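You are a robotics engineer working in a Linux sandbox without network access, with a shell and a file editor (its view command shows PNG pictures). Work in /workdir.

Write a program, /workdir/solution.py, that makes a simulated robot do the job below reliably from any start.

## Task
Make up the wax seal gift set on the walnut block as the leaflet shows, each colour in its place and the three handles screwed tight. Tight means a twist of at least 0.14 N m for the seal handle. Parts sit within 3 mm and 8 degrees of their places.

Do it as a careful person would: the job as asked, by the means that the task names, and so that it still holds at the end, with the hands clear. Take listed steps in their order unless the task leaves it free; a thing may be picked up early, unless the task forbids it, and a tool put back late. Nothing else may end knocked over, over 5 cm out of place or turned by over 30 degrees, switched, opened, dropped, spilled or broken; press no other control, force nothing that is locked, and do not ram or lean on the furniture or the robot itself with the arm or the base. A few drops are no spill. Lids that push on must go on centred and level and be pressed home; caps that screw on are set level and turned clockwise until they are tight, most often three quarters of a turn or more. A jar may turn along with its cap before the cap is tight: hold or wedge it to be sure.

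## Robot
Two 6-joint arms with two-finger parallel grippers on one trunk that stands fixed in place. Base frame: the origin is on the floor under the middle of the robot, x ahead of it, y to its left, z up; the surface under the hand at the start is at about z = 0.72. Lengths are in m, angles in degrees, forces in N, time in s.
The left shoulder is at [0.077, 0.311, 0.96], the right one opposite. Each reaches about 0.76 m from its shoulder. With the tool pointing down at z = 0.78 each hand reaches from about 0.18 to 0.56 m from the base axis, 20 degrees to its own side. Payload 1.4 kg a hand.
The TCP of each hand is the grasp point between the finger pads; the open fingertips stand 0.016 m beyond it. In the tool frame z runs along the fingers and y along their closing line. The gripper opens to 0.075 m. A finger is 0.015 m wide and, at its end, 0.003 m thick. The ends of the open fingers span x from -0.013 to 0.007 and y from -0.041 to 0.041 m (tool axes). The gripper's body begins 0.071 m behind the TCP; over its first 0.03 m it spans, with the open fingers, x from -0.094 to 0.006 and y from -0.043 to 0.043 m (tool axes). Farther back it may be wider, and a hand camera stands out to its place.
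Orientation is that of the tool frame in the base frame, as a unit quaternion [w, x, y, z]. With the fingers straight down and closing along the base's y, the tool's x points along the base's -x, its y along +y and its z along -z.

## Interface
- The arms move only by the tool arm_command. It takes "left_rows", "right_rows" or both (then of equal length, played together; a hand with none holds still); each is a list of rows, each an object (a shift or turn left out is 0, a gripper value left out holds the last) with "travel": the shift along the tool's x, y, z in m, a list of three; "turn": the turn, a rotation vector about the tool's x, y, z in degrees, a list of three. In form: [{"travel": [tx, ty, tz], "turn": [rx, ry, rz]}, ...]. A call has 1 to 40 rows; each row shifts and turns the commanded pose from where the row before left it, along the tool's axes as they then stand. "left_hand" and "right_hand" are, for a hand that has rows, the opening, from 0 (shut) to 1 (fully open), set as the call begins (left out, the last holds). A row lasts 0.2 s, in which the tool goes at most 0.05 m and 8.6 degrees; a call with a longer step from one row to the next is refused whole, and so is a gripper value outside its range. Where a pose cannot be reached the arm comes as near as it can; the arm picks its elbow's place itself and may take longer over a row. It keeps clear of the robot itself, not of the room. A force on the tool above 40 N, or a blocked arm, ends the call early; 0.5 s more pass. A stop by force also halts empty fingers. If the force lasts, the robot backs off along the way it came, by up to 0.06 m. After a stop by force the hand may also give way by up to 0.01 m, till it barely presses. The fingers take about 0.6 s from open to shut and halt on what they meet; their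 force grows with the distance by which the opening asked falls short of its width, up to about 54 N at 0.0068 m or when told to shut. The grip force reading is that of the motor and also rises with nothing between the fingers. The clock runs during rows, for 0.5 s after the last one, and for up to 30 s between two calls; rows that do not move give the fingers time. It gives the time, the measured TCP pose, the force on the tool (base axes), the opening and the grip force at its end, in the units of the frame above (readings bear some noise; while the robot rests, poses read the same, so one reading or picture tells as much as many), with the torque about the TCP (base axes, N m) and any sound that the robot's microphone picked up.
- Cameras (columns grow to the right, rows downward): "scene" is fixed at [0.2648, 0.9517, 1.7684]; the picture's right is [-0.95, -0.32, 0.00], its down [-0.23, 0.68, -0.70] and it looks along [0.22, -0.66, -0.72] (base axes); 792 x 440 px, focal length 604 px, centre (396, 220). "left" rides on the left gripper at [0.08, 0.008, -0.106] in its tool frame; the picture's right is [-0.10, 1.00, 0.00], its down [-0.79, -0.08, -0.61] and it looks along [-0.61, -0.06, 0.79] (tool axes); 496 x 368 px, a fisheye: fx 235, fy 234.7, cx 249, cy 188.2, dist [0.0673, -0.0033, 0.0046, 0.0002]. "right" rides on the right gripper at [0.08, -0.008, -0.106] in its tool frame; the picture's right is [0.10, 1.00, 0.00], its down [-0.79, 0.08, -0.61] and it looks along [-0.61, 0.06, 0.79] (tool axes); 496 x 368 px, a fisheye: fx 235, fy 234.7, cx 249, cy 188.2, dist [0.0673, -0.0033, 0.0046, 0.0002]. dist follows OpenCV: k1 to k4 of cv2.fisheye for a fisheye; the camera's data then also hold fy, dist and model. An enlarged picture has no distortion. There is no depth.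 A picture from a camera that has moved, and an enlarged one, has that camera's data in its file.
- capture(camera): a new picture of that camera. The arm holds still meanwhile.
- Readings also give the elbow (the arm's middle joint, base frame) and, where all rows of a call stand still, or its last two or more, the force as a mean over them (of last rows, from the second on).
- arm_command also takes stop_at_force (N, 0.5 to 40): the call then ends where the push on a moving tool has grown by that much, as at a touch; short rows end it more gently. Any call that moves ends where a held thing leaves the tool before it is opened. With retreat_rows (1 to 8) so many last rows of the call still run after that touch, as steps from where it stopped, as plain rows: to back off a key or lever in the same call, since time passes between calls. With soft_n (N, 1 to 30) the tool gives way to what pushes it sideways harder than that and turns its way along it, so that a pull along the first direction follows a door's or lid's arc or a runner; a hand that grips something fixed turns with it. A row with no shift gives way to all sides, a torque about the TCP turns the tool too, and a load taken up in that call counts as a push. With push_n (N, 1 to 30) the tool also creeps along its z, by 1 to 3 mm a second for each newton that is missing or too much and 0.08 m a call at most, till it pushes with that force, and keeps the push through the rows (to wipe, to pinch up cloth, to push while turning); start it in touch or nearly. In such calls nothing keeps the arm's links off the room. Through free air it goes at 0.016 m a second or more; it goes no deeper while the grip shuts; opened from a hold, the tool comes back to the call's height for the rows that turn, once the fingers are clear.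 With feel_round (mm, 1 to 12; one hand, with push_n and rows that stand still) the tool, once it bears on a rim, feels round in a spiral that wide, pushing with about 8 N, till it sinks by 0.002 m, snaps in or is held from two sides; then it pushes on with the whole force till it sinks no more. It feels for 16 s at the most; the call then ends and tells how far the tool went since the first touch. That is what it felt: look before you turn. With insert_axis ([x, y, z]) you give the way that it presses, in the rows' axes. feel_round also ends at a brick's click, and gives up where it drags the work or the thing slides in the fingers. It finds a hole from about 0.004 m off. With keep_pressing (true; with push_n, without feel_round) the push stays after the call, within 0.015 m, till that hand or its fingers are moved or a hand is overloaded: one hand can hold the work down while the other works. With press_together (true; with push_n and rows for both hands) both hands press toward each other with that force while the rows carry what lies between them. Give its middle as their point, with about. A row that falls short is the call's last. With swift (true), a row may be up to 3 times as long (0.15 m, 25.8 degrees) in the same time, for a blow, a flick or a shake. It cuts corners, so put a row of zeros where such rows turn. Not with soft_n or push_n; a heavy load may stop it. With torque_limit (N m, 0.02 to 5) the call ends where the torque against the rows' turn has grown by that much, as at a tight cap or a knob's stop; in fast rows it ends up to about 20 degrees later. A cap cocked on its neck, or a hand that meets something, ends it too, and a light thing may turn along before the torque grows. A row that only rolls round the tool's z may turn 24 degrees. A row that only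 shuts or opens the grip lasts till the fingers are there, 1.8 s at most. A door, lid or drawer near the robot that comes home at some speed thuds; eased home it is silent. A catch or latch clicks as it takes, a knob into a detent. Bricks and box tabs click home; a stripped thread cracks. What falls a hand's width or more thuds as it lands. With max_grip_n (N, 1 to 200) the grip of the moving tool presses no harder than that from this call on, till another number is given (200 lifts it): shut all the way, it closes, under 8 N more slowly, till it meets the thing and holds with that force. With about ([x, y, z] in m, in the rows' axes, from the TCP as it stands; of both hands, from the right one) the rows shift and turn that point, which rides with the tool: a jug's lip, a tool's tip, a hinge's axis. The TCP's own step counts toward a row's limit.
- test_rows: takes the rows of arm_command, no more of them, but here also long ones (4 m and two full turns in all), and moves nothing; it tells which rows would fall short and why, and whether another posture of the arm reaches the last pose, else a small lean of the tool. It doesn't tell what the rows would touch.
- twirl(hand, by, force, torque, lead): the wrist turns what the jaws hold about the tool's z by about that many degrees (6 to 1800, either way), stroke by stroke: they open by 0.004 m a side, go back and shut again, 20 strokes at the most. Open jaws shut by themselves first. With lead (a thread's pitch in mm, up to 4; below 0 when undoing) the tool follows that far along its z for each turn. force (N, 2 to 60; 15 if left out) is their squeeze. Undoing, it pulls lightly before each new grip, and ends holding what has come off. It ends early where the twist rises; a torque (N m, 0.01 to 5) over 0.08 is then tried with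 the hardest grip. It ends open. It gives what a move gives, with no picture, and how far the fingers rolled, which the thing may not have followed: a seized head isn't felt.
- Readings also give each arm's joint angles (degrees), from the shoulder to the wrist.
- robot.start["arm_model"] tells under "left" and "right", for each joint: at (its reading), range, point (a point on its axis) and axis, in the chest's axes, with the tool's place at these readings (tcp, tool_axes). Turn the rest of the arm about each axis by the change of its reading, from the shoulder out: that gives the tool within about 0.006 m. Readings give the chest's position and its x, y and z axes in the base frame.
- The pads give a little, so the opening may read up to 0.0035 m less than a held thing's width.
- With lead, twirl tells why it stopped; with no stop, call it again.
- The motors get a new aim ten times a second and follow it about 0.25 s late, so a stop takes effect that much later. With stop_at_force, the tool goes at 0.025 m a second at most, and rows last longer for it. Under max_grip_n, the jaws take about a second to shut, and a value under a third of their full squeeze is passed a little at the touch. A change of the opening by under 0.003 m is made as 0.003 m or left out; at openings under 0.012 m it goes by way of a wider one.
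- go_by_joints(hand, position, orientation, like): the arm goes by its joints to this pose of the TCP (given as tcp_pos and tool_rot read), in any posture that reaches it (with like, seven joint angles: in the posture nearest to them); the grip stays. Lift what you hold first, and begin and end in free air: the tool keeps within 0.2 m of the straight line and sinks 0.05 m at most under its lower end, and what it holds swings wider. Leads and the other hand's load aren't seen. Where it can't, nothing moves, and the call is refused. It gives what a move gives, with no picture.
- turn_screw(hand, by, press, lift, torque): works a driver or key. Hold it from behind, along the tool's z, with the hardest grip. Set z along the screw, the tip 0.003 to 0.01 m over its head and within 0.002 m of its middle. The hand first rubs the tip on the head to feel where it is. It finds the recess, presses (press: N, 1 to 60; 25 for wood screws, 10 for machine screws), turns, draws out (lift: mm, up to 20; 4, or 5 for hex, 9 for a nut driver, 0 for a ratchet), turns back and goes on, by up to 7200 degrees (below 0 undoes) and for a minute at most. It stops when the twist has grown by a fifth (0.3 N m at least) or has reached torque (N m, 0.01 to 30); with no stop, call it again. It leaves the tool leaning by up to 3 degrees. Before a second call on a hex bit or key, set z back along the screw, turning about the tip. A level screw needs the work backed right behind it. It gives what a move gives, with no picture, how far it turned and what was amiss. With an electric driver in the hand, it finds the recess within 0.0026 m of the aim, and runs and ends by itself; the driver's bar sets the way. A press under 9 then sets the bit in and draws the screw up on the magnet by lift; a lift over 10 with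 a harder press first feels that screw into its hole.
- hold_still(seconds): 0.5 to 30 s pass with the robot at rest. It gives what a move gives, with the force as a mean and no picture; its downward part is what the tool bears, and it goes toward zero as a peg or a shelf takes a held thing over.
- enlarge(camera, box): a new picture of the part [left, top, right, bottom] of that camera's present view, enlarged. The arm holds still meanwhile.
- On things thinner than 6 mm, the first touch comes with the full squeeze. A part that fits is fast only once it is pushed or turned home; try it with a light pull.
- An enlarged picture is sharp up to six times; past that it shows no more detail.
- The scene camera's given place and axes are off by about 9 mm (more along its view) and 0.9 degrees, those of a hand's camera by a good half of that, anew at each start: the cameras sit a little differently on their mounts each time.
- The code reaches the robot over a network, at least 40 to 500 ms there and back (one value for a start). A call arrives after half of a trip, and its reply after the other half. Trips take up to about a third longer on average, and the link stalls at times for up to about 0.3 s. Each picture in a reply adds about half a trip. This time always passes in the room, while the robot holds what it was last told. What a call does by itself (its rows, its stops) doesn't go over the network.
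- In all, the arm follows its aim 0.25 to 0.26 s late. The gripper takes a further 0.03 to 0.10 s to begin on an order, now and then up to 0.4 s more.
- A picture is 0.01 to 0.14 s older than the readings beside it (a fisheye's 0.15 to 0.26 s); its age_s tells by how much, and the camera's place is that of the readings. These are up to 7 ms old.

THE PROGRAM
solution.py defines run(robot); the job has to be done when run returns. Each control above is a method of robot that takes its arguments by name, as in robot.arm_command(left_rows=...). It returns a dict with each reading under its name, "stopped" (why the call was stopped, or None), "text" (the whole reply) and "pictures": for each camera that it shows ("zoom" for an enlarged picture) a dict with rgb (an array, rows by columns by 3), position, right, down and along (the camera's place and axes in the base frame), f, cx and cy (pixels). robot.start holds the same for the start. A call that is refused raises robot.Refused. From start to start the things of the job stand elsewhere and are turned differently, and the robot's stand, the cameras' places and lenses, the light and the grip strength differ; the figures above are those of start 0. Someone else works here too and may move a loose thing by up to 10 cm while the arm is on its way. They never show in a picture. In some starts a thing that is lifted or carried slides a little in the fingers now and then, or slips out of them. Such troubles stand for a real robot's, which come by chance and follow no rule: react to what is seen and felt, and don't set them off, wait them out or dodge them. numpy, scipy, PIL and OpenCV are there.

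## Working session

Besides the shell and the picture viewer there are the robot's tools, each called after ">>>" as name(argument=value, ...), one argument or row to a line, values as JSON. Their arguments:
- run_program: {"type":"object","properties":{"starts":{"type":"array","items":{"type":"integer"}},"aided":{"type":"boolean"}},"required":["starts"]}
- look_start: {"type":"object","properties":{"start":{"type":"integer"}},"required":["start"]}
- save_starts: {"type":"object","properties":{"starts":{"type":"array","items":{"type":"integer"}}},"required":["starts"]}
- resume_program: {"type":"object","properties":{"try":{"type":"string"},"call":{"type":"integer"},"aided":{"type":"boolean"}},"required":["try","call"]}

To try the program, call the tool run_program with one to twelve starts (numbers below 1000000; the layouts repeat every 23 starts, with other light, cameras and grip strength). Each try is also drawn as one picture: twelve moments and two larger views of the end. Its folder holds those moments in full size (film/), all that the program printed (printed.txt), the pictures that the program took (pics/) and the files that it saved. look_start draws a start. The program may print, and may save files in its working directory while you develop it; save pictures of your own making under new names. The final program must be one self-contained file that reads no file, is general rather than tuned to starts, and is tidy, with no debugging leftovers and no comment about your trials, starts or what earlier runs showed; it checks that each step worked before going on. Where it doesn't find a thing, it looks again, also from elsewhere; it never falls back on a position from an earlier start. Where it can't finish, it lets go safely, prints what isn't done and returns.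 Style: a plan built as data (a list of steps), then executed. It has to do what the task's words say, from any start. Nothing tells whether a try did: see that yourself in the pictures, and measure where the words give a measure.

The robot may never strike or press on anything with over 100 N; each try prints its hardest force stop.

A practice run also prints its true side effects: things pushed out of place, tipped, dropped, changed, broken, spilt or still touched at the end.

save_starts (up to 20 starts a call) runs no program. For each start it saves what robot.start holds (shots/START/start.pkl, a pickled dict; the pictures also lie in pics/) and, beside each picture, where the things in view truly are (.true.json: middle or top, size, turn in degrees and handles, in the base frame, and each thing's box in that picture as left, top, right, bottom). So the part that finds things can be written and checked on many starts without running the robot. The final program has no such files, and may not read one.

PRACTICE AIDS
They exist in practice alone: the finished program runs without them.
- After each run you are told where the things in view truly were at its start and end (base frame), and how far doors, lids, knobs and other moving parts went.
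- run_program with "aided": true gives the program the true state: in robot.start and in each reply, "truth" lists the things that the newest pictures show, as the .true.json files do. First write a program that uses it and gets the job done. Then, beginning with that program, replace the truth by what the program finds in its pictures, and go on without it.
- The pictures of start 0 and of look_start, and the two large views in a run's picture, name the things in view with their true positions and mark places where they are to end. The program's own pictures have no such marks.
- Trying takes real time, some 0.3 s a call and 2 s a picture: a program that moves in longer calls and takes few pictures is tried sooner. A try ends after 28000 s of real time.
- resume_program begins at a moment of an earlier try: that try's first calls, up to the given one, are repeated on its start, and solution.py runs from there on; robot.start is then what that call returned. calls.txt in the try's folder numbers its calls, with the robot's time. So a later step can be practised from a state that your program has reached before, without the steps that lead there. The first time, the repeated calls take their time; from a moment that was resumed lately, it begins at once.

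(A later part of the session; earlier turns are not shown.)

```bash
cd /workdir/dev; cat see.py plan.py
```

```text
# ---------------------------------------------------------------- finding things

NEAREST = 0.02


@dataclass(eq=False)
class Sighting:
    part: Part
    pose: np.ndarray
    score: float
    distance: float


def middle_of(part, T):
    return apply(T, part.form.shape.middle)


def nearest_turn(form, goal, T):
    return max(goal @ form.turns, key=lambda G: (G[:3, :3] * T[:3, :3]).sum())


def attitude(form, up, yaw, middle=(0, 0, 0)):
    """The pose of a part with its middle at a place and one of its directions pointing up."""
    return shift(middle) @ turn(Z * yaw) @ turn(swing(up, Z)) @ shift(-form.shape.middle)


def silhouette(view, things, size=None, corner=0, scale=1):
    mask = np.zeros(size or view.rgb.shape[:2], np.uint8)
    for shape, T in things:
        for solid in shape.solids:
            points = apply(T, solid.corners)
            if ((points - view.eye) @ view.pose[:3, 2]).min() < NEAREST:
                points = apply(T, spread(*solid.ends, 0.01)[0])
                points = points[(points - view.eye) @ view.pose[:3, 2] > NEAREST]
            if len(points):
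                pixels = (view.pixels(points) - corner) * scale
                cv2.fillConvexPoly(mask, cv2.convexHull(np.int32(np.rint(8 * pixels))), 1, shift=3)
    return mask.astype(np.float32)


def grown(mask, pixels):
    disc = cv2.getStructuringElement(cv2.MORPH_ELLIPSE, (2 * int(abs(pixels) + 0.5) + 1,) * 2)
    return (cv2.dilate if pixels > 0 else cv2.erode)(mask, disc)


def search_block(view, middle):
    """The poses near a place at which pale pockets in a green frame match the picture best."""
    step, half, reach = 4, np.array([23, 37]), 85
    pockets, top, border = np.zeros((3, *(2 * half[::-1] + 1)), np.float32)
    for place, outline in POCKETS.values():
        cv2.fillPoly(pockets, [np.int32(8 * ((outline(0) + place) / step + half))], 1, shift=3)
    cv2.fillPoly(top, [np.int32(rectangle(145, 255) / step + half)], 1)
    cv2.polylines(border, [np.int32(rectangle(162, 272) / step + half)], True, 1, 3)
    pattern = np.dstack([pockets / pockets.sum() - (top - pockets) / (top - pockets).sum(), border / border.sum()])
    signs = np.dstack([view.likeness("pale"), view.likeness("green")])
    grid = np.dstack(np.meshgrid(*[np.arange(-reach, reach + 1) * step * MM] * 2, [0]))
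    found = []
    for pitch, yaw in product((-6, -3, 0, 3, 6), range(0, 360, 5)):
        T = turn(view.pose[:3, 0] * pitch, view.eye) @ shift(middle) @ turn(Z * yaw)
        pixels = view.pixels(apply(T, grid))
        score = cv2.matchTemplate(sample(signs, pixels) * view.shows(pixels)[..., None], pattern, cv2.TM_CCORR)
        _, best, _, (i, j) = cv2.minMaxLoc(score)
        found.append((best, T @ shift(grid[j + half[1], i + half[0]])))
    return [T for _, T in sorted(found, key=lambda f: -f[0])[:8]]


def guesses(view, form, spot, evidence, earlier):
    """Poses near a spot at which a part, lying as it did earlier or another way, covers the evidence well."""
    cell, inner, outer = form.shape.radius / 16, 22, 36
    scale, centre = length(spot - view.eye) / view.f / cell, view.pixels(spot)
    pixels = centre + np.dstack(np.meshgrid(*[np.arange(-outer, outer + 1)] * 2)) / scale
    patch = sample(evidence, pixels) * view.shows(pixels, 0)
    sight, tries, kept = unit(spot - view.eye), [], []
    poses = [shift(spot - apply(T, form.shape.middle)) @ T for T in earlier]
    poses += [attitude(form, up, yaw, spot) for up, yaw in product(form.rests + form.leanings, range(0, 360, form.yaw_step))]
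    for i, T in enumerate(poses):
        mask = silhouette(view, [(form.skin, T)], (2 * inner + 1,) * 2, centre - inner / scale, scale)
        _, cover, _, place = cv2.minMaxLoc(cv2.matchTemplate(patch, mask, cv2.TM_CCORR))
        tries.append((cover * (1.05 if i < len(earlier) else form.usual(T) ** 0.5), T, place))
    tries.sort(key=lambda t: -t[0])
    for cover, T, place in tries:
        if len(kept) == form.guesses or (kept and cover < 0.7 * tries[0][0]):
            break
        if all(form.apart(T, other) > 20 for other in kept):
            ray = view.rays(centre + (np.array(place) + inner - outer) / scale)
            kept.append(shift(view.eye + ray * ((spot - view.eye) @ sight) / (ray @ sight) - spot) @ T)
    return kept


def landed(view, part, T):
    """The poses along the line of sight at which a part touches the ground, the nearest to the given one first."""
    sight = unit(middle_of(part, T) - view.eye)
    ahead = FOOTING.landings(apply(T, part.form.shape.surface), sight, np.arange(-80, 80, 0.5) * MM)
    return [shift(sight * d) @ T for d in sorted(ahead, key=abs)] or [T]


def judge(view, part, T, like, clear, blockers):
    """Fits a part to the picture and rates how well its edges, its colour and its footing agree."""
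    form, sight = part.form, middle_of(part, T) - view.eye
    distance, sight = length(sight), unit(sight)
    level = np.ptp(SURFACE.heights[SURFACE.cells(apply(T, form.shape.surface))]) < MM
    tilt = 2 if level and form.lean(T) < 1 else 8
    slack = (3 + 25 * distance * length(sight[:2]) / abs(sight[2])) / abs(sight[2])
    span = max(4.0, 3 * MM * view.f / distance)
    T, edges = fit(view, form.shape, T, [tilt, tilt, 8], 2.5 * np.eye(3) + np.outer(sight, sight) * slack / 2,
                   blockers, view.outline(part.colour), span)
    mask = silhouette(view, [(form.skin, T)])
    beside = grown(mask, span) * (1 - grown(silhouette(view, [(form.shape, T)]), 1)) * (4 if part.colour == "white" else 1)
    covered = (mask * like).sum()
    colour = covered / (covered + (mask * (1 - like) * clear).sum() + (beside * like).sum() + 1)
    whole = min(1, 1.3 * covered / (mask.sum() + 1)) * view.shows(view.pixels(apply(T, form.shape.corners))).mean()
    lacking = landed(view, part, T)[0][:3, 3] - T[:3, 3]
    footing = 0.5 + 0.5 / (1 + (length(lacking) / MM / slack / 2) ** 2)
    footing *= np.interp(form.lean(T), [4, 10], [1, 0.7 if level else 1]) * np.interp(-sight[2], [0.2, 0.4], [0.3, 1])
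    T = shift(lacking * np.interp(distance, [0.12, 0.3], [0.5, 1])) @ T
    return Sighting(part, T, edges * colour * np.sqrt(whole) * footing * form.usual(T), distance)


def colour_map(view, colour, faded):
    """How much each pixel looks like a part of this colour, given what of the fixture lies behind it."""
    like = view.likeness(colour, faded)
    if colour == "green":
        rim = silhouette(view, [(Shape(FRAME), HERE)]) * (1 - silhouette(view, [(Shape(BLOCK), HERE)]))
        return like * (1 - 0.5 * grown(rim, 4))
    if colour == "white":
        return like * (1 - 0.5 * grown(silhouette(view, [(FLOORS, HERE)]), 5))
    if colour == "gold":
        dull = np.clip(6 * (view.tone[..., 2] - 0.3), 0, 1) * (abs(view.tone[..., 1] - 0.35) < 0.3)
        return np.maximum(like, dull * (1 - grown(silhouette(view, [(FIXTURE, HERE)]), 4)))
    return like


def identify(view, parts, spot, like, clear, blockers, earlier):
    """The best account of a patch of colour: one of some parts, as it was seen earlier or in a new pose."""
    earlier = [s for s in earlier if s.part in parts and length(middle_of(s.part, s.pose) - spot) < 0.06
               and silhouette(view, [(s.part.form.shape, s.pose)], (1, 1), view.pixels(spot)).any()]
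    starts = [(s.part, s.pose) for s in earlier]
    starts += [(part, T) for part in parts
               for guess in guesses(view, part.form, spot, like - (1 - like) * clear, [s.pose for s in earlier if s.part is part])
               for T in landed(view, part, guess)]
    best = None
    while starts:
        new = max((judge(view, part, T, like, clear, blockers) for part, T in starts), key=lambda s: s.score)
        if best and new.score < best.score + 0.02:
            break
        best, starts = new, [(new.part, new.pose @ slide) for slide in new.part.form.slides]
    return best


def detect(view, parts, blockers, earlier):
    """The parts that show in a picture."""
    found, blockers = [], list(blockers)
    taken = grown(silhouette(view, blockers), 2)
    for colour in dict.fromkeys(part.colour for part in parts):
        vivid, like = (colour_map(view, colour, faded) * (1 - taken) for faded in (False, True))
        left = grown(grown(np.uint8(vivid > 0.6), -3), 3)
        while left.any():
            _, labels, stats, centres = cv2.connectedComponentsWithStats(left)
            blob = 1 + stats[1:, cv2.CC_STAT_AREA].argmax()
            ray = view.rays(centres[blob])
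            distance = min(GROUND.landings((view.eye - 8 * MM * Z)[None], ray, np.arange(0.04, 1, MM)), default=1)
            spot, area = view.eye + distance * ray, stats[blob, cv2.CC_STAT_AREA] * (distance / view.f / MM) ** 2
            fitting = [p for p in parts if p.colour == colour and 0.12 * (p.form.shape.radius / MM) ** 2 < area < 4000]
            on_table = -0.34 < spot[0] < 0.3 and abs(spot[1]) < 0.56
            best = on_table and identify(view, fitting, spot, like, 1 - taken, blockers + [(RAISED, HERE)], earlier)
            if best and best.score > 0.15:
                found.append(best)
                blockers.append((best.part.form.shape, best.pose))
                mask = grown(silhouette(view, blockers[-1:]), MM * view.f / distance)
                taken, like = np.maximum(taken, mask), like * (1 - mask)
                left = grown(grown(left * np.uint8(1 - mask), -3), 3)
            else:
                left[labels == blob] = 0
    return found


def refit(view, part, T, blockers, turns, shifts, pivot=None, starts=(HERE,)):
    """The pose of a part that is known to be about somewhere, and how well it fits."""
    span, blockers = MM * view.f / length(middle_of(part, T) - view.eye), blockers + [(RAISED, HERE)]

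    def best_from(poses, spans):
        return max((fit(view, part.form.shape, P, turns, shifts, blockers, view.outline(part.colour), span * mm, T, pivot)
                    for P, mm in product(poses, spans)), key=lambda f: f[1])

    found, _ = best_from([start @ T for start in starts], (1.5, 4))
    return best_from([found @ slide for slide in [HERE, *part.form.slides]], (1, 2.5))


def in_fingers(view, part, T, tool, blockers):
    """The pose of a held part and how well it fits. That it has swung or slid is believed only if that fits better."""
    closing, pads = tool[:3, 1], apply(tool, 10 * MM * Z)
    across, spin = np.outer(closing, closing), np.outer(T[:3, 2], T[:3, 2])
    freedom = 1.5 * np.eye(3) + 7 * (across + spin), 3 * np.eye(3) - 2 * across, apply(inv(T), pads)
    kept = refit(view, part, T, blockers, *freedom)
    if kept[1] > 0.55:
        return kept
    slides = [shift(tool[:3, :3] @ [x * MM, 0, z * MM]) @ turn(closing * swung, pads)
              for x, z in ((0, 0), (7, 0), (-7, 0), (0, 6)) for swung in (0, 15, -15)]
    slid = refit(view, part, T, blockers, *freedom, slides)
    return slid if slid[1] > kept[1] + 0.12 else kept


def astray(view, form, T, goal):
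    """How far the corners of a part seem from their places at the most; depth, which shows less well, counts less."""
    corners = apply(T, form.shape.corners)
    off, sight = corners - apply(nearest_turn(form, goal, T), form.shape.corners), unit(corners - view.eye)
    return length(off - 0.5 * sight * (off * sight).sum(1, keepdims=True)).max()


class Landmarks:
    """The edges that a picture should show of the fixture and of the parts that are in their places."""
    middle = np.zeros(3)

    def __init__(self, view, placed, blockers, gap):
        found, fixture = [], (FIXTURE, HERE)
        for thing in [fixture, *placed]:
            shape, T = thing
            points, along, pale = shape.edges(apply(inv(T), view.eye), gap)
            points, along = apply(T, points), along @ T[:3, :3].T
            keep = view.shows(view.pixels(points)) & ((points[:, 2] > 0.5 * MM) | (thing is fixture))
            keep[keep] = ~view.hidden(points[keep], blockers + [other for other in placed if other is not thing])
            found.append((points[keep], along[keep], pale[keep] & (thing is fixture)))
        self.found = [np.concatenate(x) for x in zip(*found)]

    def edges(self, eye, gap):
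        return self.found


def localise(view, tool, point, placed, blockers):
    """The tool's pose as the set in a picture tells it, and how much of the block's top (0 to 1) bears that out."""
    top = ring(np.array(list(product(range(-70, 71, 10), range(-125, 126, 10)))), 0) * MM
    shown = (view.shows(view.pixels(top)) & ~view.hidden(top, blockers)).mean()
    if shown < 0.08:
        return tool, 0.0
    span, pale = MM * view.f / length(point - view.eye), view.likeness("pale")
    marks = Landmarks(view, placed, blockers, 5 * MM / span)
    starts = [(0, 0, 1.5), (0, 0, 4), *ring(polygon(6, 4), 2)]
    T, score = max((fit(view, marks, shift(view.pose[:3, :2] @ [x, y] * MM), 0.8, 3, [], pale, max(3, span * mm), HERE, tool[:3, 3])
                    for x, y, mm in starts), key=lambda f: f[1])
    return inv(T) @ tool, shown * (score > 0.3)


# ---------------------------------------------------------------- planning

MARGINS = (0, 1, 3, 7, 14)
NARROW_GAP = 3 * MM
HOVER = 45 * MM
SET_DOWN = 4.0


def gripper_points():
    """Points on the gripper, their margins' grades, and how far each moves along y with the opening and the grip."""
    rows = []
    for shape, side in ((FINGERS[-1], -0.5), (FINGERS[1], 0.5), (BODY, 0)):
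        grade = 1 + (shape.surface[:, 2] < 4 * MM) + (shape.surface[:, 2] < -25 * MM)
        cells = np.round(shape.surface / np.array([0, 3.5, 7, 18])[grade, None] / MM)
        for i in np.unique(np.c_[cells, grade], axis=0, return_index=True)[1]:
            rows += [(*shape.surface[i], grade[i], side, 0)] + [(*shape.surface[i], 1, 0, side)] * int(grade[i] == 1)
    return np.array(rows)


GRIPPER = gripper_points()


class Obstacles:
    """The things on the table, each layer with a wider margin round them."""

    def __init__(self, things):
        self.relief = Relief(things, GROUND.heights)
        self.layers = np.array([self.relief.widened(mm).heights + mm * MM for mm in MARGINS])

    def touches(self, points, layer, allowed=0.0):
        return (points[..., 2] + allowed < self.layers[(layer, *self.relief.cells(points))]).any(-1)

    def crowding(self, T, opening, width):
        """A cost for tool poses: 0 with ample room, more as the gripper nears things, infinite where it meets them."""
        points = GRIPPER[:, :3] + Y * (np.outer(opening, GRIPPER[:, 4]) + np.outer(width, GRIPPER[:, 5]))[..., None]
        points = points @ T[:, :3, :3].transpose(0, 2, 1) + T[:, None, :3, 3]
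        grade = GRIPPER[:, 3].astype(int)
        near_leaflet = (points[..., 0] - 0.4 * (points[..., 2] - TABLE) - 0.15).max(1).clip(0, 0.1)
        yielding = np.outer((opening - width) * T[:, 2, 1], -GRIPPER[:, 4]).clip(0, 3 * MM)
        return np.where(self.touches(points, 0, 0.5 * MM + yielding), np.inf,
                        3 * self.touches(points, grade) + 0.7 * self.touches(points, grade + 1) + 10 * near_leaflet)

    def effort(self, hand, poses, opening, width):
        """A cost for tool poses that also counts how hard they are to reach."""
        T = poses.reshape(-1, 4, 4)
        opening, width = (np.broadcast_to(v, poses.shape[:-2]).ravel() for v in (opening, width))
        cost = np.full(len(T), np.inf)
        open_to = np.flatnonzero((T[:, 2, :3] @ BODY.corners.T).min(1) + T[:, 2, 3] > TABLE)
        room = np.minimum(hand.room(T[open_to]), hand.room(hovering(T[open_to], HOVER)) + 3)
        open_to, room = open_to[room > 7], room[room > 7]
        cost[open_to] = np.interp(room, [7, 12, 20, 45], [4, 2, 0.6, 0])
        across = -SIDE[hand.name] * apply(inv(hand.base), T[:, :3, 3])[:, 1]
        cost += T[:, 2, 1] ** 2 + 10 * T[:, 2, 1] ** 4 + np.interp(across, [0.05, 0.15, 0.25], [0, 1, 30])
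        for i in np.array_split(open_to, len(open_to) // 500 + 1):
            cost[i] += self.crowding(T[i], opening[i], width[i])
        return cost.reshape(poses.shape[:-2])

    def risk(self, hand, path, opening):
        """A cost for leading the gripper and its load along a path."""
        points = GRIPPER[:, :3] + Y * (opening * GRIPPER[:, 4:5] + hand.width * GRIPPER[:, 5:6])
        if hand.load:
            points = np.r_[points, apply(inv(hand.load.hold), hand.load.part.form.shape.surface)]
        poses = np.array([hand.pose] + [T for A, B in zip([hand.pose] + path, path) for T in between(A, B, 0.01, 3)])
        points = points @ poses[:, :3, :3].transpose(0, 2, 1) + poses[:, None, :3, 3]
        return (10 * self.touches(points, 2) + self.touches(points, 4, -15 * MM)).sum() + 0.05 * len(poses)

    def risk_at(self, T, opening):
        return self.touches(apply(T, GRIPPER[:, :3] + Y * opening * GRIPPER[:, 4:].sum(1, keepdims=True)), 4, -15 * MM)

    def is_free(self, spot, radius):
        low, high = (self.relief.cells(spot + d) for d in (-radius, radius))
        return self.relief.heights[low[0]:high[0], low[1]:high[1]].max() < TABLE + MM


def hovering(T, height):
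    """Tool poses drawn back upward, without moving toward either finger."""
    closing, back = T[..., :3, 1], T.copy()
    back[..., :3, 3] += height * unit(Z - closing * closing[..., 2:])
    return back


@cache
def grips(form):
    """The tool's poses on a part: the ways to hold it, and the ways to take it that lead to them."""
    holds, takes, finger = [], [], FINGERS[1].surface
    for pinch in form.pinches:
        for lean in pinch.angles:
            local = tool_pose([0, 0, 0], 0, lean) @ shift(-PADS if pinch.depth is None else np.array([-0.5, 0, -12.5]) * MM)
            if pinch.depth is not None:
                x, _, z = apply(local, finger).T
                local = shift(-Z * (z[abs(x) < 13 * MM].min() + pinch.depth * MM)) @ local
            width, cost = pinch.width * MM, pinch.cost + (pinch.depth is not None) * ((lean - 15) / 75) ** 2
            ways = [(0, pinch.gap * MM, 0), (0, NARROW_GAP, 0.8)]
            ways += [(skew, NARROW_GAP + abs(skew) / 8 * MM, abs(skew) / 8) for skew in (-24, -12, 12, 24) if pinch.yields]
            for skew, gap, extra in ways:
                askew = turn(X * skew, -Z * (pinch.depth or 0) * MM / 2)
                takes.append((pinch.place @ askew @ local, width + 2 * gap, cost + extra, len(holds)))
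            holds.append((pinch.place @ local, width, cost))
    return [np.array(column) for column in zip(*holds)], [np.array(column) for column in zip(*takes)]


Take = namedtuple("Take", "hand grip hold opening width cost")


class Route:
    """How a part gets to its goal: straight, or by being set down on the table and taken anew."""

    def __init__(self, form, goal, hands, obstacles):
        self.form, self.goal, self.hands, self.obstacles = form, goal, hands, obstacles
        (self.holds, self.widths, self.hold_costs), self.takes = grips(form)

    def placing(self, hand, poses, holds, widths):
        """The cost of each hold on the part at each pose, for each of its turns."""
        tools = poses[..., None, None, :, :] @ self.form.turns[:, None] @ holds
        return self.obstacles.effort(hand, tools, widths + 2 * NARROW_GAP, widths)

    def arriving(self, hand, holds, widths, height=0):
        """The same at the goal, where it also counts whether the camera has a good view."""
        eyes = (self.goal @ self.form.turns[:, None] @ holds @ hand.mount)[..., :3, 3]
        steep = unit(eyes - self.goal[:3, 3])[..., 2]
        poor_view = np.interp(steep, [0.15, 0.4, 0.9, 1], [2.5, 0, 0, 1.5])
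        return self.placing(hand, shift(height * Z) @ self.goal, holds, widths) + poor_view

    @cached_property
    def stops(self):
        """Poses in which to let go over free spots of the table; the first of each row is where the part settles."""
        form, stops = self.form, []
        for y in (-0.28, -0.14, 0, 0.14, 0.28):
            spots = [apply(self.hands[0].base, [x, y + aside, 0]) for x in (0.36, 0.32, 0.28) for aside in (0, 0.04, -0.04)]
            spot = next((s for s in spots if self.obstacles.is_free(s, form.shape.radius + 0.025)), None)
            for up, yaw in product(form.rests[:form.stable] if spot is not None else [], range(0, 360, 20)):
                T = attitude(form, up, yaw, spot)
                if all(form.apart(T, row[0]) > 5 or length(T[:2, 3] - row[0][:2, 3]) > 0.1 for row in stops[-36:]):
                    row = [T @ turn(tip * (up is form.rests[0]), form.shape.middle) for tip in [0 * X] + form.tips]
                    stops.append([shift(Z * (TABLE + (3 if i else 0.5) * MM - apply(P, form.shape.corners)[:, 2].min())) @ P
                                  for i, P in enumerate(row)])
        return np.array(stops).reshape(-1, 1 + len(form.tips), 4, 4)

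    def letting_go(self, hand, holds, widths):
        tipped = (np.arange(self.stops.shape[1]) > 0)[:, None, None]
        return self.placing(hand, self.stops, holds, widths) + tipped + SET_DOWN

    @cached_property
    def direct(self):
        return {hand: self.arriving(hand, self.holds, self.widths).min(0) for hand in self.hands}

    @cached_property
    def onward(self):
        """The cost that remains from each hold, and from each stop."""
        letting = {hand: self.letting_go(hand, self.holds, self.widths).min(2) for hand in self.hands}
        from_hold = dict(self.direct)
        for _ in range(3):
            from_stop = np.min([(letting[hand][:, 0] - SET_DOWN + self.hold_costs + from_hold[hand]).min(1)
                                for hand in self.hands], 0)
            for hand in self.hands:
                by_stop = (letting[hand].min(1) + from_stop[:, None]).min(0, initial=np.inf)
                from_hold[hand] = np.minimum(self.direct[hand], by_stop)
        return from_hold, from_stop

    def take(self, T, surcharge):
        """The best way to take the part where it lies. surcharge adds to the cost of a hand's poses."""
        poses, openings, costs, hold = self.takes
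        on_part = self.form.turns[:, None] @ poses
        taking = {hand: self.obstacles.effort(hand, T @ on_part, openings, self.widths[hold]) + costs
                  + surcharge(hand, T @ on_part) for hand in self.hands}

        def best(remaining):
            hand = min(self.hands, key=lambda h: (taking[h] + remaining[h][hold]).min())
            total = taking[hand] + remaining[hand][hold]
            k, i = np.unravel_index(total.argmin(), total.shape)
            return Take(hand, on_part[k, i], self.form.turns[k] @ self.holds[hold[i]], openings[i], self.widths[hold[i]], total[k, i])

        take = best(self.direct)
        return take if take.cost < SET_DOWN + 1.5 else best(self.onward[0])

    def put(self, hand, hold, width, anywhere=False):
        """Where to bring the part as it is held: a pose or None, and whether that is the goal."""
        holds, widths = hold[None], np.array([width])
        at_goal = self.arriving(hand, holds, widths, 3 * MM)[:, 0] + (np.inf if anywhere else 0)
        best = at_goal.min(), self.goal @ self.form.turns[at_goal.argmin()], True
        if best[0] > SET_DOWN + 1 and len(self.stops):
            total = self.letting_go(hand, holds, widths)[..., 0] + self.onward[1].clip(0, 50)[:, None, None]
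            stop, tip, k = np.unravel_index(total.argmin(), total.shape)
            best = min(best, (total.min(), self.stops[stop, tip] @ self.form.turns[k], False), key=lambda b: b[0])
        return best[1] if best[0] < np.inf else None, best[2]
```

```bash
cd /workdir/dev; cat work.py
```

```text
# ---------------------------------------------------------------- the work

LIKELY, CLOSE = 0.25, 0.3
ON_STUD, SCREWED_HOME, STUD_TOP = 21 * MM, 16 * MM, 25 * MM
STROKE_OPENING, STROKE_GRIP, STROKE_PRESS, TWIST = 43 * MM, 45, 5 * MM, 0.2


def seat_of(pocket):
    return shift(np.r_[np.array(POCKETS[pocket][0]) * MM, -POCKET_DEPTH])


def highest_corner(form, T, goal):
    """How far the underside of a part is above where it belongs, at the most."""
    home = apply(nearest_turn(form, goal, T), form.shape.corners)
    return (apply(T, form.shape.corners) - home)[home[:, 2] < goal[2, 3] + MM, 2].max()


def alike(T, other, mm, degrees):
    """Which tool poses are near another one."""
    trace = (T[..., :3, :3] * other[:3, :3]).sum((-1, -2))
    return (length(T[..., :3, 3] - other[:3, 3]) < mm * MM) & (trace > 1 + 2 * np.cos(np.radians(degrees)))


def resting_pose(hand):
    return hand.base @ tool_pose([0.3, 0.45 * SIDE[hand.name], 0.96])


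class Bench:
    """The two hands, and what they know of the things on the table."""

    def __init__(self, robot):
        self.hands = [Hand(robot, name) for name in SIDE]
        self.sightings, self.placed, self.upset, self.failed_grips = [], {}, set(), []

    def fixed(self, but=()):
        return [(PARTS[name].form.shape, T) for name, T in self.placed.items() if name not in but]

    def loose(self, but=None):
        return [(s.part.form.shape, s.pose) for s in self.sightings if s is not but and s.score > LIKELY]

    def things(self):
        return self.fixed() + self.loose()

    # Getting about

    def travel(self, hand, T, opening=None):
        """Brings a hand to a pose, with the other hand out of the way."""
        for other in self.hands:
            if other is not hand:
                self.park(other)
        self.fly(hand, T, opening)

    def fly(self, hand, T, opening=None):
        """Moves as high over the things as it has to."""
        obstacles, hand.error = Obstacles(self.things()), np.zeros((2, 3))
        paths = [hand.arc(*[shift(Z * max(0, level - P[2, 3])) @ P for P in (hand.pose, T)], T)
                 for level in (-1, 0.06, 0.1, 0.14, 0.19)]
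        hand.follow(min(paths, key=lambda path: obstacles.risk(hand, path, max(opening or 0, hand.width))), opening)

    def park(self, hand):
        if not hand.parked:
            self.fly(hand, resting_pose(hand))
            hand.parked = True

    def withdraw(self, hand):
        up = hovering(hand.pose, HOVER)
        hand.move(up if hand.room(up) > 5 else hand.pose @ shift(-HOVER * Z))

    # Looking

    def observe(self, hand, point, radius, doubtful=(), anchor=True):
        """Takes a picture, and corrects the hand's pose by the block and the parts that are surely in their places."""
        view, sure = hand.look(point, radius), [name for name in self.placed if name not in doubtful]
        blockers = hand.gripper() + hand.carried() + self.loose() + self.fixed(but=sure)
        tool, shown = localise(view, hand.pose, point, self.fixed(but=doubtful), blockers)
        if shown:
            hand.correct(tool, anchor and shown > 0.25)
            view.pose = tool @ hand.mount
        return view

    def search(self, hand, point, radius):
        """Looks for loose parts round a point and brings the sightings up to date."""
        view, blockers = self.observe(hand, point, radius), hand.gripper() + self.fixed()
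        found = detect(view, [p for p in PARTS.values() if p.name not in self.placed], blockers, self.sightings)

        def in_plain_view(s):
            corners = apply(s.pose, s.part.form.shape.corners)
            return (length(corners - view.eye).max() < CLOSE + 0.05 and view.shows(view.pixels(corners), 15).all()
                    and view.hidden(corners + 4 * MM * Z, blockers + [(RAISED, HERE)]).mean() < 0.2)

        def worth(s):
            return s.score / (s.distance + 0.3)

        self.sightings = [s for s in self.sightings if not in_plain_view(s)]
        for new in found:
            rivals = [s for s in self.sightings if s not in found and s.part.colour == new.part.colour
                      and length(middle_of(s.part, s.pose) - middle_of(new.part, new.pose))
                      < 0.55 * (s.part.form.shape.radius + new.part.form.shape.radius)]
            if all(worth(new) > 0.8 * worth(s) for s in rivals):
                self.sightings = [s for s in self.sightings if s not in rivals] + [new]
        return found

    def face(self, point, distance, aside=0):
        """Brings the hand that has the best view of a point there."""
        things, options = self.fixed() + [(RAISED, HERE)], []
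        things = [(shape, T) for shape, T in things if shape.distance(apply(inv(T), point)) > 0]
        obstacles = Obstacles(self.things())
        for hand in self.hands:
            across = max(0, -SIDE[hand.name] * apply(inv(hand.base), point)[1])
            for cost, T in hand.vantages(point, distance, aside):
                eye = (T @ hand.mount)[:3, 3]
                cost += any(shape.entry(apply(inv(P), eye), apply(inv(P), point[None])) < 0.9 for shape, P in things)
                cost += 10 * obstacles.risk_at(T, hand.width) + 0.3 * hand.parked + 3 * across
                options.append((cost, hand, T))
        if not options:
            return None
        _, hand, T = min(options, key=lambda o: o[0])
        self.travel(hand, T)
        return hand

    def look_at(self, point, distance, radius, aside=0):
        hand = self.face(point, distance, aside)
        return self.search(hand, point, radius) if hand else []

    def take_bearings(self, hand, point, distance, aside):
        """Searches a picture for the whole block, and tells whether the hand has learnt from it."""
        for _, T in hand.vantages(point, distance, aside)[:1]:
            hand.follow(hand.arc(T))
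            view = hand.look(point, 0.19)
            block, score = max((fit(view, FIXTURE, T, 3, 10, hand.gripper(), view.likeness("pale"), 14)
                                for T in search_block(view, point)), key=lambda f: f[1])
            if score > 0.45 and (not hand.anchors or alike(block, HERE, 60, 12)):
                tool = inv(block) @ hand.pose
                if not hand.anchors:
                    hand.base = inv(shift(block[:3, 3]) @ turn(Z * np.degrees(np.arctan2(block[1, 0], block[0, 0]))))
                hand.correct(tool, anchor=True)
                hand.error = np.zeros((2, 3))
                return True
        return False

    def find_block(self):
        """Each hand finds how its camera sits, and sees the block from several sides."""
        for hand in self.hands:
            hand.follow(hand.arc(resting_pose(hand)), FULL_OPENING)
        for hand in self.hands:
            calibrated = bool(hand.anchors) or hand.calibrate()
            for x, y, aside in ((0.54, 0.03, 0), (0.54, 0.03, 20), (0.5, 0.2, 0), (0.5, -0.12, 0), (0.38, 0.03, 0)):
                point = np.array([x, y * SIDE[hand.name], 0.72 - TABLE])
                if not calibrated:
                    hand.follow(hand.arc(tool_pose([0.35, point[1] + 0.15 * SIDE[hand.name], 0.96], aside)))
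                    calibrated = hand.calibrate()
                if calibrated and not hand.anchors:
                    self.take_bearings(hand, point, 0.42, aside)
            if not hand.anchors:
                raise Setback("the block was not found")
            for distance, aside in ((0.32, 35), (0.32, -35), (0.25, 0)):
                self.take_bearings(hand, np.zeros(3), distance, aside * SIDE[hand.name])
            self.park(hand)

    def survey(self, aside=0):
        for x, y in ((0.11, 0.13), (0.11, 0.39), (-0.16, 0.39), (-0.16, 0.13),
                     (-0.16, -0.13), (-0.16, -0.39), (0.11, -0.39), (0.11, -0.13)):
            self.look_at(np.array([x, y, -15 * MM]), 0.36, 0.165, aside)

    def find(self, part):
        """Looks closely wherever a part may be, from several sides, till it is seen well."""
        for aside, enough in ((0, 0.38), (35, 0.32), (-35, 0.26)):
            tried = []
            if aside:
                self.survey(aside / 2)
            for _ in range(5):
                leads = [s for s in self.sightings if s.part.colour == part.colour
                         and all(length(middle_of(s.part, s.pose) - p) > 0.03 for p in tried)]
                if not leads:
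                    break
                lead = max(leads, key=lambda s: s.score + 1 if s.part is part else s.distance - s.score)
                spot = middle_of(lead.part, lead.pose)
                found = self.look_at(spot, 0.2, 0.06 if lead.score > LIKELY else 0.12, aside)
                good = [s for s in found if s.part is part and s.score > enough]
                if good:
                    return max(good, key=lambda s: s.score)
                near = [s for s in found if s.part.colour == part.colour and length(middle_of(s.part, s.pose) - spot) < 0.03]
                if not any(s.score > LIKELY for s in near):
                    self.look_at(spot, 0.34, 0.17, aside)
                tried.append(spot)
        raise Setback(f"the {part.name} was not found")

    def watch(self, hand, point=None):
        """Looks how the part sits in the fingers, and tells its pose."""
        part, hold, _ = hand.load
        point = middle_of(part, hand.pose @ inv(hold)) if point is None else point
        view = self.observe(hand, point, part.form.shape.radius + 0.03)
        T, score = in_fingers(view, part, hand.pose @ inv(hold), hand.pose, hand.gripper() + self.fixed())
        if score < 0.22:
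            raise Setback(f"the {part.name} does not show in the fingers")
        hand.load = hand.load._replace(hold=inv(T) @ hand.pose)
        return T

    def sits(self, view, hand, name, slack=0):
        """Whether a picture shows a part where it was put."""
        part, goal = PARTS[name], self.placed[name]
        T, score = refit(view, part, goal, hand.gripper() + self.fixed([name]), 3, [1.5, 1.5, 3])
        return score > 0.3 and astray(view, part.form, T, goal) < part.form.play + slack

    def amiss(self, *names, slack=0):
        """The parts that are not in their places, after looks from other sides too where that is in doubt."""
        places = {name: middle_of(PARTS[name], self.placed[name]) for name in names if name in self.placed}
        amiss = []
        for half in (-1, 1):
            doubtful = [name for name in places if places[name][1] * half > 0]
            for aside in (0, 35, -35):
                middle = np.mean([places[name] for name in doubtful], 0) if doubtful else None
                if doubtful and (hand := self.face(middle, 0.24, aside)):
                    view = self.observe(hand, middle, 0.085, doubtful)
                    doubtful = [name for name in doubtful if not self.sits(view, hand, name, slack)]
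            amiss += doubtful
        return amiss

    def check(self, *names):
        """A part that is out of place counts as loose again; a handle, or a die under one, as not yet tight."""
        amiss = self.amiss(*names)
        for name, T in [(name, self.placed[name]) for name in amiss]:
            handles = {other for other, P in self.placed.items() if PARTS[other].form is HANDLE and length(P[:2, 3] - T[:2, 3]) < 0.01}
            self.upset |= handles
            if not handles:
                self.lose(PARTS[name], T)
        if amiss:
            raise Setback(f"not in place: {', '.join(amiss)}")

    def lose(self, part, T):
        """Notes where to look first for a part that is loose."""
        self.placed.pop(part.name, None)
        self.upset.add(part.name)
        middle = middle_of(part, T)
        self.sightings.append(Sighting(part, shift(Z * min(0, 0.03 - GROUND.gap(middle))) @ T, LIKELY, CLOSE))

    # Handling

    def approach(self, part, goal):
        """Brings an open hand over a part, ready for a grip from which there is a way to the goal."""
        seen, hand = self.find(part), None
        for _ in range(6):
            def surcharge(candidate, T):
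                failed = sum(3.0 * alike(T, other, 25, 25) for other in self.failed_grips)
                return failed - (0 if candidate is not hand else 1.5 * alike(hovering(T, HOVER), hand.pose, 20, 14))

            route = Route(part.form, goal, self.hands, Obstacles(self.fixed() + self.loose(but=seen)))
            take = route.take(seen.pose, surcharge)
            if take.cost == np.inf:
                raise Setback(f"there is no way to grip the {part.name}")
            over = hovering(seen.pose @ take.grip, HOVER)
            if take.hand is hand and alike(over, hand.pose, 20, 14):
                return take, seen, route
            hand = take.hand
            self.travel(hand, over, take.opening)
            found = self.search(hand, middle_of(part, seen.pose), 0.075)
            found = [s for s in found if s.part is part and s.score > max(LIKELY, 0.5 * seen.score)]
            if found:
                seen = max(found, key=lambda s: s.score)
            else:
                self.failed_grips.append(seen.pose @ take.grip)
                self.lose(part, seen.pose)
                seen, hand = self.find(part), None
        raise Setback(f"the {part.name} is not seen the same way twice")

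    def pick_up(self, part, goal):
        take, seen, route = self.approach(part, goal)
        hand, grip = take.hand, seen.pose @ take.grip
        self.failed_grips.append(grip)
        hand.move(hovering(grip, 24 * MM), opening=take.opening)
        hand.move(grip, 5 * MM, stop_at_force=10)
        hand.shut(part.form.squeeze)
        width = hand.width + part.form.squeeze * PAD_GIVE
        if abs(width - take.width) > 3.5 * MM:
            raise Setback(f"the fingers have missed the {part.name}")
        hand.load = Load(part, part.form.as_felt(take.hold, width), width)
        self.sightings = [s for s in self.sightings if s is not seen and (s.part is not part or s.score > LIKELY)]
        hand.move(shift(0.015 * Z) @ hovering(hand.pose, HOVER - 0.015))
        self.watch(hand)
        self.failed_grips.pop()
        return hand, route

    def release(self, hand):
        hand.open(hand.load.width + 2 * NARROW_GAP + MM)
        self.withdraw(hand)

    def set_down(self, hand, T):
        part, hold, _ = hand.load
        self.travel(hand, shift(Z * 0.04) @ T @ hold)
        with suppress(Setback):
            self.watch(hand)
        hand.move(shift(Z * 0.02) @ T @ hand.load.hold)
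        hand.move(shift(-Z * 1.5 * MM) @ T @ hand.load.hold, 4 * MM, stop_at_force=8, pressing=True)
        self.release(hand)
        self.lose(part, T)

    def fetch(self, part, goal):
        """Gets a part into a hand in such a way that it can be put at its goal."""
        for _ in range(5):
            hand, route = self.pick_up(part, goal)
            T, arrived = route.put(hand, hand.load.hold, hand.load.width)
            if T is None:
                raise Setback(f"the {part.name} is held awkwardly")
            if arrived:
                return hand, T
            self.set_down(hand, T)
        raise Setback(f"the {part.name} does not come to lie handily")

    def insert(self, hand, goal, depth):
        """Lines the held part up over its goal, where a rim stands this high, and lowers it home.

        The camera is least sure of how far away the part is; so if it catches on the rim, it is tried nearer and farther."""
        part, obstacles, spot = hand.load.part, Obstacles(self.things()), middle_of(hand.load.part, goal)

        def above(height, farther=0):
            away = unit((spot - (hand.pose @ hand.mount)[:3, 3]) * [1, 1, 0])
            return shift(Z * height + away * farther * MM) @ goal @ hand.load.hold

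        self.travel(hand, above(depth + 25 * MM))
        T = self.watch(hand)
        for farther in (0, 0, -1.5, 1.5, -3, 3, 0):
            goal = nearest_turn(part.form, goal, T)
            if hand.room(above(0)) < 2 or obstacles.crowding(above(depth - MM)[None], *np.full((2, 1), hand.width)) == np.inf:
                break
            hand.follow([above(depth + mm * MM, farther) for mm in (14, 9, 4)])
            self.watch(hand, spot)
            hand.follow([above(z, farther) for z in np.linspace(depth + 3 * MM, -2.5 * MM, 5)], pressing=True)
            T = self.watch(hand, spot)
            if highest_corner(part.form, T, goal) < depth / 2 and length(middle_of(part, T)[:2] - spot[:2]) < 5 * MM:
                return goal
        if part.form is HANDLE or highest_corner(part.form, T, goal) > depth + 3 * MM:
            raise Setback(f"the {part.name} does not go in")
        return goal

    def put(self, name, goal, depth):
        part = PARTS[name]
        hand, goal = self.fetch(part, goal)
        self.placed[name] = self.insert(hand, goal, depth)
        self.sightings = [s for s in self.sightings if s.part is not part]
        self.release(hand)
        return hand

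    def lay(self, name, pocket):
        if name not in self.placed:
            hand, part = self.put(name, seat_of(pocket), POCKET_DEPTH), PARTS[name]
            view = self.observe(hand, middle_of(part, self.placed[name]), part.form.shape.radius + 0.03, [name])
            if not self.sits(view, hand, name):
                self.check(name)

    def recover(self):
        """After a setback, sets down what is still held and takes the hands out of the things."""
        for hand in self.hands:
            if hand.holding:
                with suppress(Setback):
                    self.put_aside(hand)
            if hand.holding:
                with suppress(Setback):
                    hand.move(shift(Z * (TABLE - hand.pose[2, 3])) @ hand.pose, 5 * MM, stop_at_force=8, pressing=True)
            if hand.load:
                self.lose(hand.load.part, hand.carried()[0][1])
            if hand.anchors and not hand.parked:
                with suppress(Setback):
                    hand.open(max(hand.width + 8 * MM, 15 * MM))
                    self.withdraw(hand)

    def put_aside(self, hand):
        hand.move(shift(Z * 0.03) @ hand.pose)
        part, hold, width = hand.load
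        T, _ = Route(part.form, HERE, self.hands, Obstacles(self.things())).put(hand, hold, width, anywhere=True)
        if T is not None:
            self.set_down(hand, T)

    # Screwing

    def stroke(self, name):
        """The hand and the poses for a long clockwise stroke round a standing handle, with steep fingers if possible."""
        obstacles, options = Obstacles(self.fixed([name]) + self.loose()), []
        bulb = shift(np.r_[self.placed[name][:2, 3], 58 * MM + (ON_STUD + SCREWED_HOME) / 2 - POCKET_DEPTH])
        for hand, lean in product(self.hands, range(10, 56, 5)):
            poses = np.array([bulb @ tool_pose([0, 0, 0], heading, lean) @ shift(-PADS) for heading in range(720, 0, -6)])
            free = (hand.room(poses) > 12) & (hand.room(poses @ shift(-HOVER * Z)) > 6)
            free[free] = obstacles.crowding(poses[free], *np.outer([STROKE_OPENING, 27 * MM], np.ones(free.sum()))) < 2.5
            for first, last in np.flatnonzero(np.diff(np.r_[False, free, False])).reshape(-1, 2):
                spare = max(0, last - first - 25) // 2
                worth = min(last - first, 25) - np.interp(lean, [0, 40, 55], [0, 5, 16])
                options += [(worth, hand, poses[first + spare:last - spare])] * int(last - first > 5)
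        if not options:
            raise Setback(f"there is no room to turn the {name}")
        return max(options, key=lambda o: o[0])[1:]

    def examine(self, hand, name, die):
        """Looks at a handle on its die, and tells the gap between the two."""
        seat, blockers = self.placed[die], hand.gripper() + self.fixed([name, die])
        view = self.observe(hand, seat[:3, 3] + 0.03 * Z, 0.06, [name], anchor=False)
        D, _ = refit(view, PARTS[die], seat, blockers + [(HANDLE.shape, self.placed[name])], 4, [0.7, 0.7, 3], np.zeros(3))
        H, score = refit(view, PARTS[name], D @ inv(seat) @ self.placed[name], blockers, 3, [0.4, 0.4, 3], np.zeros(3))
        if score < LIKELY:
            raise Setback(f"the {name} does not show on its die")
        gap = (inv(D) @ H)[2, 3] - SCREWED_HOME
        self.placed[name] = seat @ shift(Z * np.clip(SCREWED_HOME + gap, SCREWED_HOME, ON_STUD))
        return gap

    def rehearse(self, hand, poses, name, die):
        """Goes backward along a stroke with open fingers, and tells the poses to aim at so as to follow it truly."""
        self.travel(hand, poses[-1] @ shift(-HOVER * Z), STROKE_OPENING)
        self.examine(hand, name, die)
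        marks, errors = [len(poses) - 1, len(poses) // 2, 0], []
        for last, mark in zip(marks[:1] + marks, marks):
            hand.follow(between(hand.pose, poses[last], 10 * MM) + list(poses[mark:last][::-1]))
            self.examine(hand, name, die)
            errors.append(hand.error)
        errors = interp1d(marks, errors, axis=0)(range(len(poses)))
        return np.array([nudged(T, *-error) for T, error in zip(poses, errors)])

    def twist(self, hand, poses, piece):
        """Turns through a stroke piece by piece, and tells how far it got and whether the handle withstood."""
        for end in range(piece, len(poses) + piece - 1, piece):
            hand.follow(shift(-Z * STROKE_PRESS) @ poses[end - piece + 1:end + 1], pressing=True)
            if hand.read("wrist_torque")[2] > TWIST:
                return end, True
        return len(poses), False

    def screw_on(self, name, die):
        """Sets a handle on its die's stud and turns it stroke by stroke, till it has twice withstood the twist."""
        if self.amiss(name, slack=6 * MM):
            self.lose(PARTS[name], self.placed[name])
            self.check(die)
        if die not in self.placed:
            raise Setback(f"the {die} is not in its pocket")
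        if name not in self.placed:
            self.put(name, self.placed[die] @ shift(Z * ON_STUD), STUD_TOP - ON_STUD)
        hand, poses = self.stroke(name)
        poses = self.rehearse(hand, poses, name, die)
        gap, stops, turned = self.placed[name][2, 3] + POCKET_DEPTH - SCREWED_HOME, 0, 0
        while turned < 3000 and stops < 4:
            hand.error = np.zeros((2, 3))
            hand.shut(STROKE_GRIP if turned < 2000 else 200)
            if abs(hand.width - 26 * MM) > 3 * MM:
                raise Setback(f"the fingers have missed the {name}")
            end, withstood = self.twist(hand, poses, 5 if gap < 1.5 * MM or stops else len(poses))
            hand.open(STROKE_OPENING)
            gap, stops, turned = self.examine(hand, name, die), (stops + 1) * withstood, turned + 6 * end
            if stops > 1 and gap < 1.5 * MM:
                self.placed[name] = self.placed[die] @ shift(Z * SCREWED_HOME)
                return self.withdraw(hand)
            hand.error = np.zeros((2, 3))
            hand.follow(poses[end::-1])
        raise Setback(f"the {name} does not get tight")
```

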